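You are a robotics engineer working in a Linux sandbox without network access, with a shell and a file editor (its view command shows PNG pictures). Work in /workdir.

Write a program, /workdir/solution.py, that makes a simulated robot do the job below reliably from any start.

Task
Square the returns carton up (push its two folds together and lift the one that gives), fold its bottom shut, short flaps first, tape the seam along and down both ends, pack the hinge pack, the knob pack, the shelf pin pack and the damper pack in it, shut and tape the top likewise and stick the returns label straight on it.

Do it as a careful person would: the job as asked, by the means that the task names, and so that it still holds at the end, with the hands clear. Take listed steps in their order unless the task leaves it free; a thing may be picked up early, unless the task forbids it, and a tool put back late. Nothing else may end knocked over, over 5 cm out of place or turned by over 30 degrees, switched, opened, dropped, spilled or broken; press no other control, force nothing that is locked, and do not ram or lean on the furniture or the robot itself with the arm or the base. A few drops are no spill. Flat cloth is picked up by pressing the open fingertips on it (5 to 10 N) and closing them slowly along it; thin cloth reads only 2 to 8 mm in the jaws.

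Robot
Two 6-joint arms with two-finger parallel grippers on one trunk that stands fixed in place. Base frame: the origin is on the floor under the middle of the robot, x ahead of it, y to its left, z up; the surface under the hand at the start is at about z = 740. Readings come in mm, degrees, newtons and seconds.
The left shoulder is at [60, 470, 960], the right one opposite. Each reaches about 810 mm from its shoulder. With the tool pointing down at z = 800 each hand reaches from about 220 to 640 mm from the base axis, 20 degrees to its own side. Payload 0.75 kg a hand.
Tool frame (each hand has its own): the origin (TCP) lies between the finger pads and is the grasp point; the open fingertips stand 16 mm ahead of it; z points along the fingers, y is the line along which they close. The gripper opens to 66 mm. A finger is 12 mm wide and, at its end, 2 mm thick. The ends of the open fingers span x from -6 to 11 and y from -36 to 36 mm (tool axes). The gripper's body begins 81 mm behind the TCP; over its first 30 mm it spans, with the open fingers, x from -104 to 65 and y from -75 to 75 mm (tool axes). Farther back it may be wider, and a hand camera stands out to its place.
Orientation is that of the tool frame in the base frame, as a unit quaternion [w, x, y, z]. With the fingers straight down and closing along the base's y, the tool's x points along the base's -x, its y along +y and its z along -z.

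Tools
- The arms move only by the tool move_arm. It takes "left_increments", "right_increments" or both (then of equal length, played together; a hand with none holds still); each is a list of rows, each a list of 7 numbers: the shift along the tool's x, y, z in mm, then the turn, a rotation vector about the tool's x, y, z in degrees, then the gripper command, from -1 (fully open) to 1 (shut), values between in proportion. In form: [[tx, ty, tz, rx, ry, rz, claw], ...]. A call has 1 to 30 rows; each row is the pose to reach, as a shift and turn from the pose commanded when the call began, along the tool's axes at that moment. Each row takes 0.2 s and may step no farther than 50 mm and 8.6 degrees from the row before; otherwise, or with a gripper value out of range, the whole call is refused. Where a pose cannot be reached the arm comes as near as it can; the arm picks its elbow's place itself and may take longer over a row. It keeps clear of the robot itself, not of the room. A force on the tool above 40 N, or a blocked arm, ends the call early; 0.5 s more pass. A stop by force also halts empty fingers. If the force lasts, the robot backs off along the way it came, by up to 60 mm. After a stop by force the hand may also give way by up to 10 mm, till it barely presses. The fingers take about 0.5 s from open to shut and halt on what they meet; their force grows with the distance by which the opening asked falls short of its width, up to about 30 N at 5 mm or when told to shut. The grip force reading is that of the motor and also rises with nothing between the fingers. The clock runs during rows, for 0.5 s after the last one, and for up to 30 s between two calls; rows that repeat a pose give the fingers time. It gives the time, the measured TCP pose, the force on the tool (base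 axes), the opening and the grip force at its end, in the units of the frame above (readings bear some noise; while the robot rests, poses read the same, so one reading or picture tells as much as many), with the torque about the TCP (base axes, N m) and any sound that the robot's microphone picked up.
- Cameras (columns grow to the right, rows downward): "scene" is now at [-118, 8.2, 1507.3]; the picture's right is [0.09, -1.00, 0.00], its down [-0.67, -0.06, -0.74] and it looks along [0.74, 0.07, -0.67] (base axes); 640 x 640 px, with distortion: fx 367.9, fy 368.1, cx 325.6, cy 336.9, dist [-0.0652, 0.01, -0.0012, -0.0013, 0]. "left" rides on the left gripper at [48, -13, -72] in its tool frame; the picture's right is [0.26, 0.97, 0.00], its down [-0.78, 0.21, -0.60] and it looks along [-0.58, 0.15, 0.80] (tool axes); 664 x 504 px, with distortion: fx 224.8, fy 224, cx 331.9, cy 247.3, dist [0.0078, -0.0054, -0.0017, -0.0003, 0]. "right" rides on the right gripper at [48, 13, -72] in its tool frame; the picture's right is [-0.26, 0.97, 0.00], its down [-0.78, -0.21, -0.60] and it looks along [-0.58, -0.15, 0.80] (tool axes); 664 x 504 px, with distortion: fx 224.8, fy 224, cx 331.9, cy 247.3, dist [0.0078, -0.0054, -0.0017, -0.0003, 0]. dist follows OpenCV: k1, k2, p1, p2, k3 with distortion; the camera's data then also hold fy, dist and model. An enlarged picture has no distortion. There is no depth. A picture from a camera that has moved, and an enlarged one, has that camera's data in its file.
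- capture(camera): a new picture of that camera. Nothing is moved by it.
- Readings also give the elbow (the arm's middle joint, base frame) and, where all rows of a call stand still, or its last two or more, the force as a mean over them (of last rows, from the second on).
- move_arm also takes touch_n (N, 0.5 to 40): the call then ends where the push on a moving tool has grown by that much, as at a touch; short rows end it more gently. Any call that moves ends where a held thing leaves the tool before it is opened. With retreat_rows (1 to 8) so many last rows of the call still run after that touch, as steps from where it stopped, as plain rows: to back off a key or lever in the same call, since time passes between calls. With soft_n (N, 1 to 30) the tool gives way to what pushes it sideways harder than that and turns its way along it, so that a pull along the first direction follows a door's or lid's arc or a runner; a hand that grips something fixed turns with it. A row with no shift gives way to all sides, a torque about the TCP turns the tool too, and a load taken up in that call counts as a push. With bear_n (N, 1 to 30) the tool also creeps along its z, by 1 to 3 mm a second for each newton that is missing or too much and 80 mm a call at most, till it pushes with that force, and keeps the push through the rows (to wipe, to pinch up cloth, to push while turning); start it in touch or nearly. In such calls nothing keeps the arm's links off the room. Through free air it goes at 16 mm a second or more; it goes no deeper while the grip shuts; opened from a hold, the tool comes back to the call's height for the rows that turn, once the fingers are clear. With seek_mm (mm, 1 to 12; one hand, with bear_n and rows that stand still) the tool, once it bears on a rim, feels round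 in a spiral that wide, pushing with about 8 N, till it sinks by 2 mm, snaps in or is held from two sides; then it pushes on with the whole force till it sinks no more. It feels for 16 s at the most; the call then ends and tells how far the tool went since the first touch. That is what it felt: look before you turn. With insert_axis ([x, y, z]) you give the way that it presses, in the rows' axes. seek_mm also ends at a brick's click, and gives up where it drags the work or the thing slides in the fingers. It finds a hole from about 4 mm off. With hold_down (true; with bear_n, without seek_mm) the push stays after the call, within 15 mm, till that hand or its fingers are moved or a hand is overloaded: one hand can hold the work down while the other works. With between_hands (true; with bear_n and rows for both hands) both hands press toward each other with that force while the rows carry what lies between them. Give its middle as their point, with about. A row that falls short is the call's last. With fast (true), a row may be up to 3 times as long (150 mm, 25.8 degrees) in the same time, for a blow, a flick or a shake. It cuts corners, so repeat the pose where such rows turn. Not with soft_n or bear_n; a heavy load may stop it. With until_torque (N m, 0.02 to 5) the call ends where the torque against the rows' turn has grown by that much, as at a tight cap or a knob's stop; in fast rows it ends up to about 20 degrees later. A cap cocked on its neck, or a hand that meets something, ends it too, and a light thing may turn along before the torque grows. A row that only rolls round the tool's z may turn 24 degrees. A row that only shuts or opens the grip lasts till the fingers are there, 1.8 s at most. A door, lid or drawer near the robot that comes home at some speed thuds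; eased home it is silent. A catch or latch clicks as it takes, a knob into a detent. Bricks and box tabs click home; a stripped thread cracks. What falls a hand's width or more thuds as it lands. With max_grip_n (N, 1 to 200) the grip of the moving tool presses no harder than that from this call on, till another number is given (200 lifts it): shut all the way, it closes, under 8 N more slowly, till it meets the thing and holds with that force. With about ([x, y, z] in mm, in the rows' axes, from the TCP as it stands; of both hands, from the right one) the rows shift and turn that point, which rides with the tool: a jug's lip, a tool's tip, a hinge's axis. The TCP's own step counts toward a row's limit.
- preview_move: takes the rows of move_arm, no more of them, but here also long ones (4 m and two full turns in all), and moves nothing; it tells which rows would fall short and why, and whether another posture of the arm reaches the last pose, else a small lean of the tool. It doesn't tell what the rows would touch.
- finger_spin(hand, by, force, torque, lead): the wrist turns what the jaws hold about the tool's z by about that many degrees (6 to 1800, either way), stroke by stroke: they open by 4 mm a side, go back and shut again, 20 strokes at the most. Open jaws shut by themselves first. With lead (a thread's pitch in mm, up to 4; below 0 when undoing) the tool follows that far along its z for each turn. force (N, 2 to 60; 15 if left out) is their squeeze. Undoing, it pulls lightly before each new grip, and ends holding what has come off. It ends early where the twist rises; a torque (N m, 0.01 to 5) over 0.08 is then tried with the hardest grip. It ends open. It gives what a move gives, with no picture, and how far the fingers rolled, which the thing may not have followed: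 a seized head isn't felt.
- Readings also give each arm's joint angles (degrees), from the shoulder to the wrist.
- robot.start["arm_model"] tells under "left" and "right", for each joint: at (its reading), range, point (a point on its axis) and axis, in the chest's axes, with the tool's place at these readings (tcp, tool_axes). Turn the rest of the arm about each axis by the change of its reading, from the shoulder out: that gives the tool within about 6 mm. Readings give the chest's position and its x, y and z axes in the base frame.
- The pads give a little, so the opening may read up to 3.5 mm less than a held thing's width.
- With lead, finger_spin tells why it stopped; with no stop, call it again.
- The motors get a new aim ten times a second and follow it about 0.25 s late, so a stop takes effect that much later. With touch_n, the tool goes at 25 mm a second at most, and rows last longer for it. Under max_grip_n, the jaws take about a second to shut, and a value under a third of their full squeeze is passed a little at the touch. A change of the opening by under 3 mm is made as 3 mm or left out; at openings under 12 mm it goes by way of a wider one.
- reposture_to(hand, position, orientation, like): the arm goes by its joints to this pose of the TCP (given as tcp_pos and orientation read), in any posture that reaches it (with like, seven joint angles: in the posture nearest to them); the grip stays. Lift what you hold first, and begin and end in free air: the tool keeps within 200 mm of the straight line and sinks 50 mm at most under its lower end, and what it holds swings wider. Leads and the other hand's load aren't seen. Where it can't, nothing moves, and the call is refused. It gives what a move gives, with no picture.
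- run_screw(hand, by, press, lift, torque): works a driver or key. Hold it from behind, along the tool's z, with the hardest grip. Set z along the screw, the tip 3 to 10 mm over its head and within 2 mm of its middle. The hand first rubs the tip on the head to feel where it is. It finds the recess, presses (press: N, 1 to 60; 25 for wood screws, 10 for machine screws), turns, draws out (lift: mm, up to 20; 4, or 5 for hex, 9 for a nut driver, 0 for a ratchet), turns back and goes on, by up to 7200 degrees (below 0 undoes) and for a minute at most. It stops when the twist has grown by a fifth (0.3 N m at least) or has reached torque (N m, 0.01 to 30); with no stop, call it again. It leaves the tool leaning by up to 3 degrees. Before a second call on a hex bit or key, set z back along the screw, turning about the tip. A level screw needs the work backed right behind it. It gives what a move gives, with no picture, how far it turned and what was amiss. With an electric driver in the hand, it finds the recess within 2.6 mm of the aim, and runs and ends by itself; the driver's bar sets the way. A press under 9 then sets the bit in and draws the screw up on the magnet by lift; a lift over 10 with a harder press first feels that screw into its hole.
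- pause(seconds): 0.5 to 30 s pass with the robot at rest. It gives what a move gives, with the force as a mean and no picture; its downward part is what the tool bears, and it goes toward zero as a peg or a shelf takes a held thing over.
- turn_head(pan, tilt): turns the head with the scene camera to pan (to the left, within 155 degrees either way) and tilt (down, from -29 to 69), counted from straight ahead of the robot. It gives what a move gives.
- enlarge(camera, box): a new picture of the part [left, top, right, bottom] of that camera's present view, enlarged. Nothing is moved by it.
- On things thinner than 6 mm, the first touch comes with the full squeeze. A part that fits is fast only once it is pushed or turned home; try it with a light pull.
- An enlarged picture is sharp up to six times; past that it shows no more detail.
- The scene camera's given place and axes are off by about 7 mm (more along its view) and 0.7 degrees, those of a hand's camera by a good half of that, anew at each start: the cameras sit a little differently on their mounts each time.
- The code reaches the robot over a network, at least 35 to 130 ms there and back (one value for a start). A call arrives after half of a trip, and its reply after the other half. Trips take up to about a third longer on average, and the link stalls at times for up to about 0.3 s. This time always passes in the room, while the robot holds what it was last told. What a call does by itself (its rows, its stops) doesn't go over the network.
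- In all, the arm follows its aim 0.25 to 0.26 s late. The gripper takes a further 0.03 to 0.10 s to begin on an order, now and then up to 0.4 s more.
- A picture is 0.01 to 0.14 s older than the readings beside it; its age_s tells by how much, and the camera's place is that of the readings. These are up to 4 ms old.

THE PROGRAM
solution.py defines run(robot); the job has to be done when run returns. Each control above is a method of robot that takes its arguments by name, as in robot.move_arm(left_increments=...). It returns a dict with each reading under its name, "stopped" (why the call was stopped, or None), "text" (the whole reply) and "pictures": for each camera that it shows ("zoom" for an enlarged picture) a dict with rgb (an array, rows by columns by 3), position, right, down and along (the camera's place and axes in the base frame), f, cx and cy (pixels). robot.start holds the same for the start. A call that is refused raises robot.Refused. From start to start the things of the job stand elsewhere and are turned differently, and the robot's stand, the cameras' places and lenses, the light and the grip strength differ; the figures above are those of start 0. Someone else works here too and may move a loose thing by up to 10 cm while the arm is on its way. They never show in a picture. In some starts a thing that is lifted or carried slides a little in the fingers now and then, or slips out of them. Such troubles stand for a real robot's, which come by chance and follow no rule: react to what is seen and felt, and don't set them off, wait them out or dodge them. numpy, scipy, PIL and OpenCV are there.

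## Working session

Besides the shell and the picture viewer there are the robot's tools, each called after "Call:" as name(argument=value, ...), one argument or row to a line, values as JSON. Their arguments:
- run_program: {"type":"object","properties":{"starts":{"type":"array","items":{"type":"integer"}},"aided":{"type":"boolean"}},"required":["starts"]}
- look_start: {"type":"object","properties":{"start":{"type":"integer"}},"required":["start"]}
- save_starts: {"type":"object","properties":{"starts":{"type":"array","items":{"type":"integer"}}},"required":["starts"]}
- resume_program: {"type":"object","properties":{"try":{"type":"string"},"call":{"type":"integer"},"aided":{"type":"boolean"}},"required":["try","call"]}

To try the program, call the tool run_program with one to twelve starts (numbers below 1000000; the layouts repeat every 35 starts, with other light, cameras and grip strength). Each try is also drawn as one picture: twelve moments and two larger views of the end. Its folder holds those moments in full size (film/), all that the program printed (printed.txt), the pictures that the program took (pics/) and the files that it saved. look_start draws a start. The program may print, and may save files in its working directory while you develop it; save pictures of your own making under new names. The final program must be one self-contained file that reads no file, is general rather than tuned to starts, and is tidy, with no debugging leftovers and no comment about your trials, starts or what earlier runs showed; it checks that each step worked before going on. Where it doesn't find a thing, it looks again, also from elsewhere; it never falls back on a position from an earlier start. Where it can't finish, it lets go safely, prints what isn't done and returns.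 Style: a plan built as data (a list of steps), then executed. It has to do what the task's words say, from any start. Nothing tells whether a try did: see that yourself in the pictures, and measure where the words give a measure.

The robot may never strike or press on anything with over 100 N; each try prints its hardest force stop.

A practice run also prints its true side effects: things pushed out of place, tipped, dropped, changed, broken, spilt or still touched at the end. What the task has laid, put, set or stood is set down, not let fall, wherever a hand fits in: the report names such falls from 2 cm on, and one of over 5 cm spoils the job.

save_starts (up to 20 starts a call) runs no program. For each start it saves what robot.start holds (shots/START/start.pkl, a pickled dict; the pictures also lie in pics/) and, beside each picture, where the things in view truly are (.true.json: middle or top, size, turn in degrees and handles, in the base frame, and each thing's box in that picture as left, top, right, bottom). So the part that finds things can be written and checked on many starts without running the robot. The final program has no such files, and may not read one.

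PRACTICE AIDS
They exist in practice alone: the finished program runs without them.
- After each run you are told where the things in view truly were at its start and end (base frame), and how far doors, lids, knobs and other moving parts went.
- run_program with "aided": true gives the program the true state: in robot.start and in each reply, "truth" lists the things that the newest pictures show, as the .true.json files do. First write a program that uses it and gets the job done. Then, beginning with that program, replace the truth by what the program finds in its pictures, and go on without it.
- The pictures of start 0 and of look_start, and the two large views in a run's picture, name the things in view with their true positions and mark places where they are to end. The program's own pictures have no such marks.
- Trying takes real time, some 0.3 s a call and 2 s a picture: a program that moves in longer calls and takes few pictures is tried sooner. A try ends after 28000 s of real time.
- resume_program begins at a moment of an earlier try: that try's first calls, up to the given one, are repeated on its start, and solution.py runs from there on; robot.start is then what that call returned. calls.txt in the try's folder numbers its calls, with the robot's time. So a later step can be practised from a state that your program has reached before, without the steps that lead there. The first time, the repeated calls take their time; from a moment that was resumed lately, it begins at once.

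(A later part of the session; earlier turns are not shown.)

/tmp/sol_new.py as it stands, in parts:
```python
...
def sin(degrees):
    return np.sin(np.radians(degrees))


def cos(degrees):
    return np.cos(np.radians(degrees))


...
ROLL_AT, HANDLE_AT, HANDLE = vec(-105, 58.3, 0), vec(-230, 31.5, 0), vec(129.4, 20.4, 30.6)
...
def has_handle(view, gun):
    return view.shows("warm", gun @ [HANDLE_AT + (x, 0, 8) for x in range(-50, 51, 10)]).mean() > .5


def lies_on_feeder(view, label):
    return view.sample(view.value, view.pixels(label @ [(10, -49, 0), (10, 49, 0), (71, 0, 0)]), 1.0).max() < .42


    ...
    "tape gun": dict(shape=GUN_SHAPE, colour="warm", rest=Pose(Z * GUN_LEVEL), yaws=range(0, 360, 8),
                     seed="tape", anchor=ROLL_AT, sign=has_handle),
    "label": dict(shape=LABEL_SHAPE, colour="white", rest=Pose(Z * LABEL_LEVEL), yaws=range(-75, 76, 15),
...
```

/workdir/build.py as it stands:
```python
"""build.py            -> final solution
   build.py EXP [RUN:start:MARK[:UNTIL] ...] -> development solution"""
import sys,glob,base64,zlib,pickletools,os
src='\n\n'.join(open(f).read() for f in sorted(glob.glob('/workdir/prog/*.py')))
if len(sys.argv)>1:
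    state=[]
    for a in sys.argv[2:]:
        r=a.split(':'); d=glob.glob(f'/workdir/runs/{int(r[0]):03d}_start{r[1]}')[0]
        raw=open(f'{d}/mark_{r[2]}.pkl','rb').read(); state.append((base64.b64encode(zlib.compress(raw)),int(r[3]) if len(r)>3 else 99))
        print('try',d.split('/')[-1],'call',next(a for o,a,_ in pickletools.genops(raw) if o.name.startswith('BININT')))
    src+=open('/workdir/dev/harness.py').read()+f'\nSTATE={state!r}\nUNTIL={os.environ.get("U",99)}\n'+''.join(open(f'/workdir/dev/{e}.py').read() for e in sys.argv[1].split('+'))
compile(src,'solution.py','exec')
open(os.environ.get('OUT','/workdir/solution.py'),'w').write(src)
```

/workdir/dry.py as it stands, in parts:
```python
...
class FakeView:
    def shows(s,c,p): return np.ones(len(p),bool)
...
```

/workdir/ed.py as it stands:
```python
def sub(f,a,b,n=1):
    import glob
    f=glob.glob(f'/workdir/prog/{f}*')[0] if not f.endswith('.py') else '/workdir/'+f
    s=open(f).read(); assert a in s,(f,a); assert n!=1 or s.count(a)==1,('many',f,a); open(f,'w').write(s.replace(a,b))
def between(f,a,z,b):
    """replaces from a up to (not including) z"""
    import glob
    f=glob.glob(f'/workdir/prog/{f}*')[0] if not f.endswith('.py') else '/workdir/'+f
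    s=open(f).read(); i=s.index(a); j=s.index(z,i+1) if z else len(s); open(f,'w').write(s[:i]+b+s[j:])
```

```bash
cd /workdir && python3 - <<'E'
from ed import *
sub('30','''def lies_on_feeder(view, label):''','''def lies_on_plate(view, gun):
    core = [ROLL_AT + (25 * cos(a), 25 * sin(a), 24) for a in range(0, 360, 30)]
    return has_handle(view, gun) and view.shows("red", gun @ core).mean() > .4


def lies_on_feeder(view, label):''')
sub('30','seed="tape", anchor=ROLL_AT, sign=has_handle),','seed="tape", anchor=ROLL_AT, sign=lies_on_plate),')
E
OUT=/tmp/sol_new.py python3 build.py && awk 'length>120' /tmp/sol_new.py | wc -l; cat dry.py | head -80; cat prog/90_plan.py
```

```text
0
"""kinematic dry run of the plan with faked sight; usage: dry.py start..."""
import os,sys,json,glob,pickle,shutil,subprocess,re
if len(sys.argv)!=2 or sys.argv[1]=='all':
    from concurrent.futures import ThreadPoolExecutor as T
    for out in T(2).map(lambda n:subprocess.run([sys.executable,__file__,str(n)],capture_output=True,text=True,env={**os.environ,'OMP_NUM_THREADS':'1'}),range(35) if sys.argv[1]=='all' else sys.argv[1:]): print((out.stdout+out.stderr[-600:]).strip())
    sys.exit()
N=int(sys.argv[1]); D=f'/tmp/dry{N}'; shutil.rmtree(D,ignore_errors=True); os.makedirs(D); os.chdir(D)
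DRY=True; STATE=None; UNTIL=int(os.environ.get('U',99))
exec(open('/workdir/lab.py').read().replace('log=print\n',''))
exec(compile(open('/workdir/dev/p.py').read(),'/workdir/dev/p.py','exec'))
def print(*a): log('PRINT',*a); os.environ.get('V') and log(traceback.format_exc()[-900:].replace('Traceback',''))
ATTEMPTS=1
S0=pickle.load(open(f'/workdir/shots/{N}/start.pkl','rb')); L0=layout_of(N); V0=View(S0['pictures']['scene'])
L0['tape gun']=L0['tape gun'] or find_on_table(V0,**LOOKS['tape gun'])
class Fake:
    class Refused(Exception): pass
    def __init__(s):
        s.A={h:Arm(h) for h in HANDS}; s.t=0
        s.q={h:np.delete(S0[h+'_joint angles'],2) for h in HANDS}; s.w={h:66 for h in HANDS}; s.start=s.reply()
    def reply(s,**k):
        r=dict(t=s.t,stopped=None,text='',**k)
        for h in HANDS:
            q=s.q[h]+s.A[h].lag(s.q[h],np.zeros(6)) if 'RIG' not in globals() else RIG.arms[h].goal
            P=s.A[h].nominal(q); w=s.w[h]
            if 'JOB' in globals():
                for n,Q in JOB.places.items():
                    if n!='label' and (JOB.held.get(h,[0])[0]==n or norm(Q@(vec(-182,31,0) if n=='tape gun' else 10*Z)-RIG.arms[h].target.p)<27): w=max(w,22 if n=='tape gun' else PACKS[n][1][1])
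            r.update({h+'_tcp_pos':P.p,h+'_orientation':np.roll(Rotation.from_matrix(P.R).as_quat(),1),h+'_joint angles':np.insert(q,2,0),h+'_gripper_width':round(w),h+'_ft_force':[0,0,0],h+'_ft_torque':[0,0,0],h+'_grip_force':0})
        return r
    def go(s,h,P,near):
        Q=s.A[h].nominal_postures(P); assert Q,('out of reach',h,P.p)
        q=min(Q,key=lambda q:abs(q-near).sum())
        if abs(q[4])<5 and abs(s.q[h][4])>=5 and np.any(RIG.arms[h].effort): log(f'    !! #{SPY.n} {h} singular')
        s.q[h]=q
    def reposture_to(s,hand,position,orientation,like):
        s.go(hand,Pose(position,Rotation.from_quat(np.roll(orientation,-1)).as_matrix()),np.delete(like,2)); s.t+=1; return s.reply()
    def move_arm(s,**k):
        for h in HANDS:
            P=s.A[h].nominal(s.q[h]); last=P; rows=k.get(h+'_increments',[]); assert len(rows)<=30
            for row in rows:
                n=P.nudged(row[:6]); assert norm(n.p-last.p)<50 and norm(turn_of(last.R.T@n.R))<8.6,'row too long'; last=n
                s.go(h,n,s.q[h]); s.w[h]=(1-row[6])*33
            if rows: T=.2*len(rows)+.7
        s.t+=T; return s.reply()
    def pause(s,**k): s.t+=k.get('seconds',1); return s.reply()
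    turn_head=pause
class FakeView:
    def shows(s,c,p): return np.ones(len(p),bool)
    def silhouette(s,shape): return np.ones((50,50),bool)
    def agreement(s,*a): return 1
    def mask(s,c): return np.ones((50,50))
def _look(s,*a,**k): s.last_view=FakeView(); return s.last_view
Rig.look=_look
Job.find=lambda s,name,*v,**k: s.note(name,s.places.get(name) or L0[name])
def _see(s,*g,**k):
    if s.carton is None: return s.note_carton(Carton(L0['carton'],FLAT))
    f=sys._getframe(1)
    if f.f_code.co_name=='see_lying_carton': f=f.f_back
    if f.f_code.co_name=='draw_near' and 'left' in f.f_locals: g=[s.carton.but(pose=Pose(f.f_locals['goal'].p,(f.f_locals['goal'] if TWO else s.carton.pose).R))]
    C=s.note_carton((g or [s.carton])[0]); pts=np.vstack([p@(np.array([(x,0,z) for x in np.linspace(-.5,.5,9) for z in (-.5,0,.5)])*z) for p,z in C.plates])
    for n,b in s.rig.obstacles.items():
        if n not in ('table','carton') and n not in s.packed and getattr(s,'step',0)>2 and gap_to(b,pts)<10: log(f'    !! #0 carton near {n}: {gap_to(b,pts):.0f}')
    return C
Job.see_carton=_see; Carton.fitted=lambda s,v:s
_lf=leaflet_in
leaflet_in=lambda v:[(Pose((min(L0['tape gun'].p[0]+165,800)+105,-300,TABLE+150)),(200,760,300))]
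def calibrate(job,*a):
    r=np.random.default_rng(N+int(os.environ.get('S',0)))
    for arm in job.rig.arms.values(): arm.error=r.normal(size=12)*vec(.5,.5,.5,2.5,1.5,1.5,3,3,2,.2,.2,.4)
feel_level=lambda rig,hand,pose:(rig.move(**{hand:pose}),0)[1]
see_gun_in_hand=lambda job: job.note_held('right','tape gun',gun_hold(48))
see_label=lambda job,near: near
see_taped_carton=lambda job: job.see_carton(Carton(job.carton.rolled(0).pose,180-job.carton.corner,lower=90) if job.carton.tilt>170 else job.carton)
_sw=swing_over
def swing_over(job,hands,poses,force):
    loc=job.carton.pose.inverse@np.vstack([p@(np.array([(x,0,z) for x in np.linspace(-.5,.5,9) for z in (-.5,0,.5)])*z) for p,z in job.carton.plates])
    pts=np.vstack([(P+25*Z)@loc for P in poses])
    for n,b in job.rig.obstacles.items():
        if n not in ('table','carton') and gap_to(b,pts)<22: log(f'    !! #0 swing near {n}: {gap_to(b,pts):.0f}')
    _sw(job,hands,poses,force)
# ------------------------------------------------------------------ the plan

def clear_hands(job):
    """Puts down what the hands hold and takes the arms out of the way."""
    rig = job.rig
    if any(arm.effort.any() for arm in rig.arms.values()):
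        rig.move(speed=40, left=rig.left.goal, right=rig.right.goal)  # both stop pressing at once
    for hand, arm in rig.arms.items():
        name, hold = job.held.get(hand, (None, None))
        if name != "label" and rig.width(hand) < 10:
            job.note_empty(hand)
        if hand not in job.held and rig.clearance(hand, arm.goal)[0] < 25:
            opening = max(arm.opening, min(rig.width(hand) + 14, OPEN))
            for back, up in ((40, 25), (40, 0), (15, 40)):
                with suppress(Unreachable):
                    rig.move(speed=80, opening=opening, **{hand: arm.target - back * arm.target.R[:, 2] + up * Z})
                    break
    for hand, (name, hold) in list(job.held.items()):
        if name == "tape gun":
            put_gun_back(job)
        elif name in PACKS:
            rig.travel(hand, job.places[name] @ hold + 60 * Z)
            set_down(job, hand, job.places[name])
    for hand in HANDS:
        rig.travel(hand, REST)
        rig.relax(hand)


def look_again(job):
    """Finds the things anew, as they may have slipped or been moved; a pack may have fallen into the carton."""
    if not job.spots:
        return
    carton = job.carton
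    if carton.lying:
        job.see_carton(carton, carton.but(corner=FLAT), carton.but(corner=50), Carton(job.spots["bench"]))
    else:
        job.see_carton(carton, *(carton.but(upper=folds) for folds in FOLDS))
    is_open = job.carton.lower and len(job.packed) < len(PACKS)
    for name in ["tape gun", *PACKS]:
        if name not in job.packed and not (is_open and name in PACKS and is_in_carton(job, name)):
            job.find(name)


def closing(end):
    """The steps that shut and tape the end of the carton that is up."""
    return [
        (f"fold the short flaps of the {end} in", fold_short_flaps),
        (f"fold the far long flap of the {end} over them", crease_long_flap, FAR),
        (f"fold the near long flap of the {end} over them", crease_long_flap, NEAR),
        (f"press the {end} shut", press_long_flaps),
        (f"turn the {end}'s seam toward the tape gun", shove, "taping"),
        (f"tape the {end}", tape),
    ]


PLAN = [  # what is done, the function that does and checks it, and its arguments
    ("look the table over", survey),
    ("make room for the carton", make_room),
    ("draw the flat carton within reach", draw_near),
    ("square the carton up", square_up),
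    ("stand it bottom up", stand_up),
    *closing("bottom"),
    ("see that there is still room", make_room),
    ("slide the carton to where it can be turned over", shove, "turning"),
    ("turn it upright", turn_over),
    *[(f"pack the {name}", pack, name) for name in PACKS],
    *closing("top"),
    ("lay the label on the top", lay_label),
    ("press the label on", press_label),
    ("take the hands away", clear_hands),
]
ATTEMPTS = 8


def carry_out(job, title, action, *arguments):
    """Does one step; after trouble of any kind it lets go, looks and does it anew.  Tells whether it worked."""
    for attempt in range(ATTEMPTS):
        job.again, job.rig.reserve = attempt > 0, max(10 - 2 * attempt, 4)
        try:
            if any(name != "label" for name, _ in job.held.values()):
                raise Trouble("the hands are not free yet")
            action(job, *arguments)
            return True
        except Exception as trouble:
            print(f"{title}: {trouble}")
        try:
            clear_hands(job)
            look_again(job)
        except Exception as trouble:
            print(f"letting go: {trouble}")
    return False


def run(robot):
    job = Job(robot)
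    for number, step in enumerate(PLAN):
        if not carry_out(job, *step):
            print("Not done:", "; ".join(title for title, *_ in PLAN[number:]))
            return
    print("Done.")
```

```bash
cd /workdir && python3 build.py && awk 'length>120' solution.py | wc -l && python3 dry.py all 2>&1 | cut -c1-160 | tail -60
```

```text
0
0 c6d1 END #467 t1294
1 c6d1 END #462 t1270
2 c7d2 END #489 t1388
3 c8d1 END #485 t1327
4 c7d1 END #475 t1298
5 c8d4 END #513 t1426
6 c6d0 END #455 t1248
7 c7d3 END #489 t1353
8 c6d2 END #471 t1310
9 c5d2 END #466 t1294
10 c9d2 END #497 t1369
11 c7d3 END #488 t1352
12 c7d1 END #471 t1291
13 c6d1 END #468 t1297
14 c5d0 END #459 t1299
15 c8d2 END #490 t1350
16 c5d0 END #449 t1242
17 c7d1 13:swing label20.0; END #470 t1294
18 c8d1 END #484 t1325
19 c7d1 4:swing stand11.0; END #481 t1352
20 c7d2 END #482 t1327
21 c8d3 END #491 t1346
22 c8d0 4:swing stand11.0; END #477 t1321
23 c7d2 4:swing stand12.0; END #489 t1372
24 c5d1 4:swing stand22.0; END #453 t1248
25 c6d2 END #470 t1287
26 c6d2 END #474 t1317
27 c7d1 END #481 t1356
28 c6d1 END #468 t1300
29 c6d0 END #462 t1287
30 c6d1 END #462 t1268
31 c7d2 END #481 t1340
32 c6d1 4:swing stand20.0; END #463 t1272
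33 c8d1 END #487 t1341
34 c7d1 END #475 t1314
```

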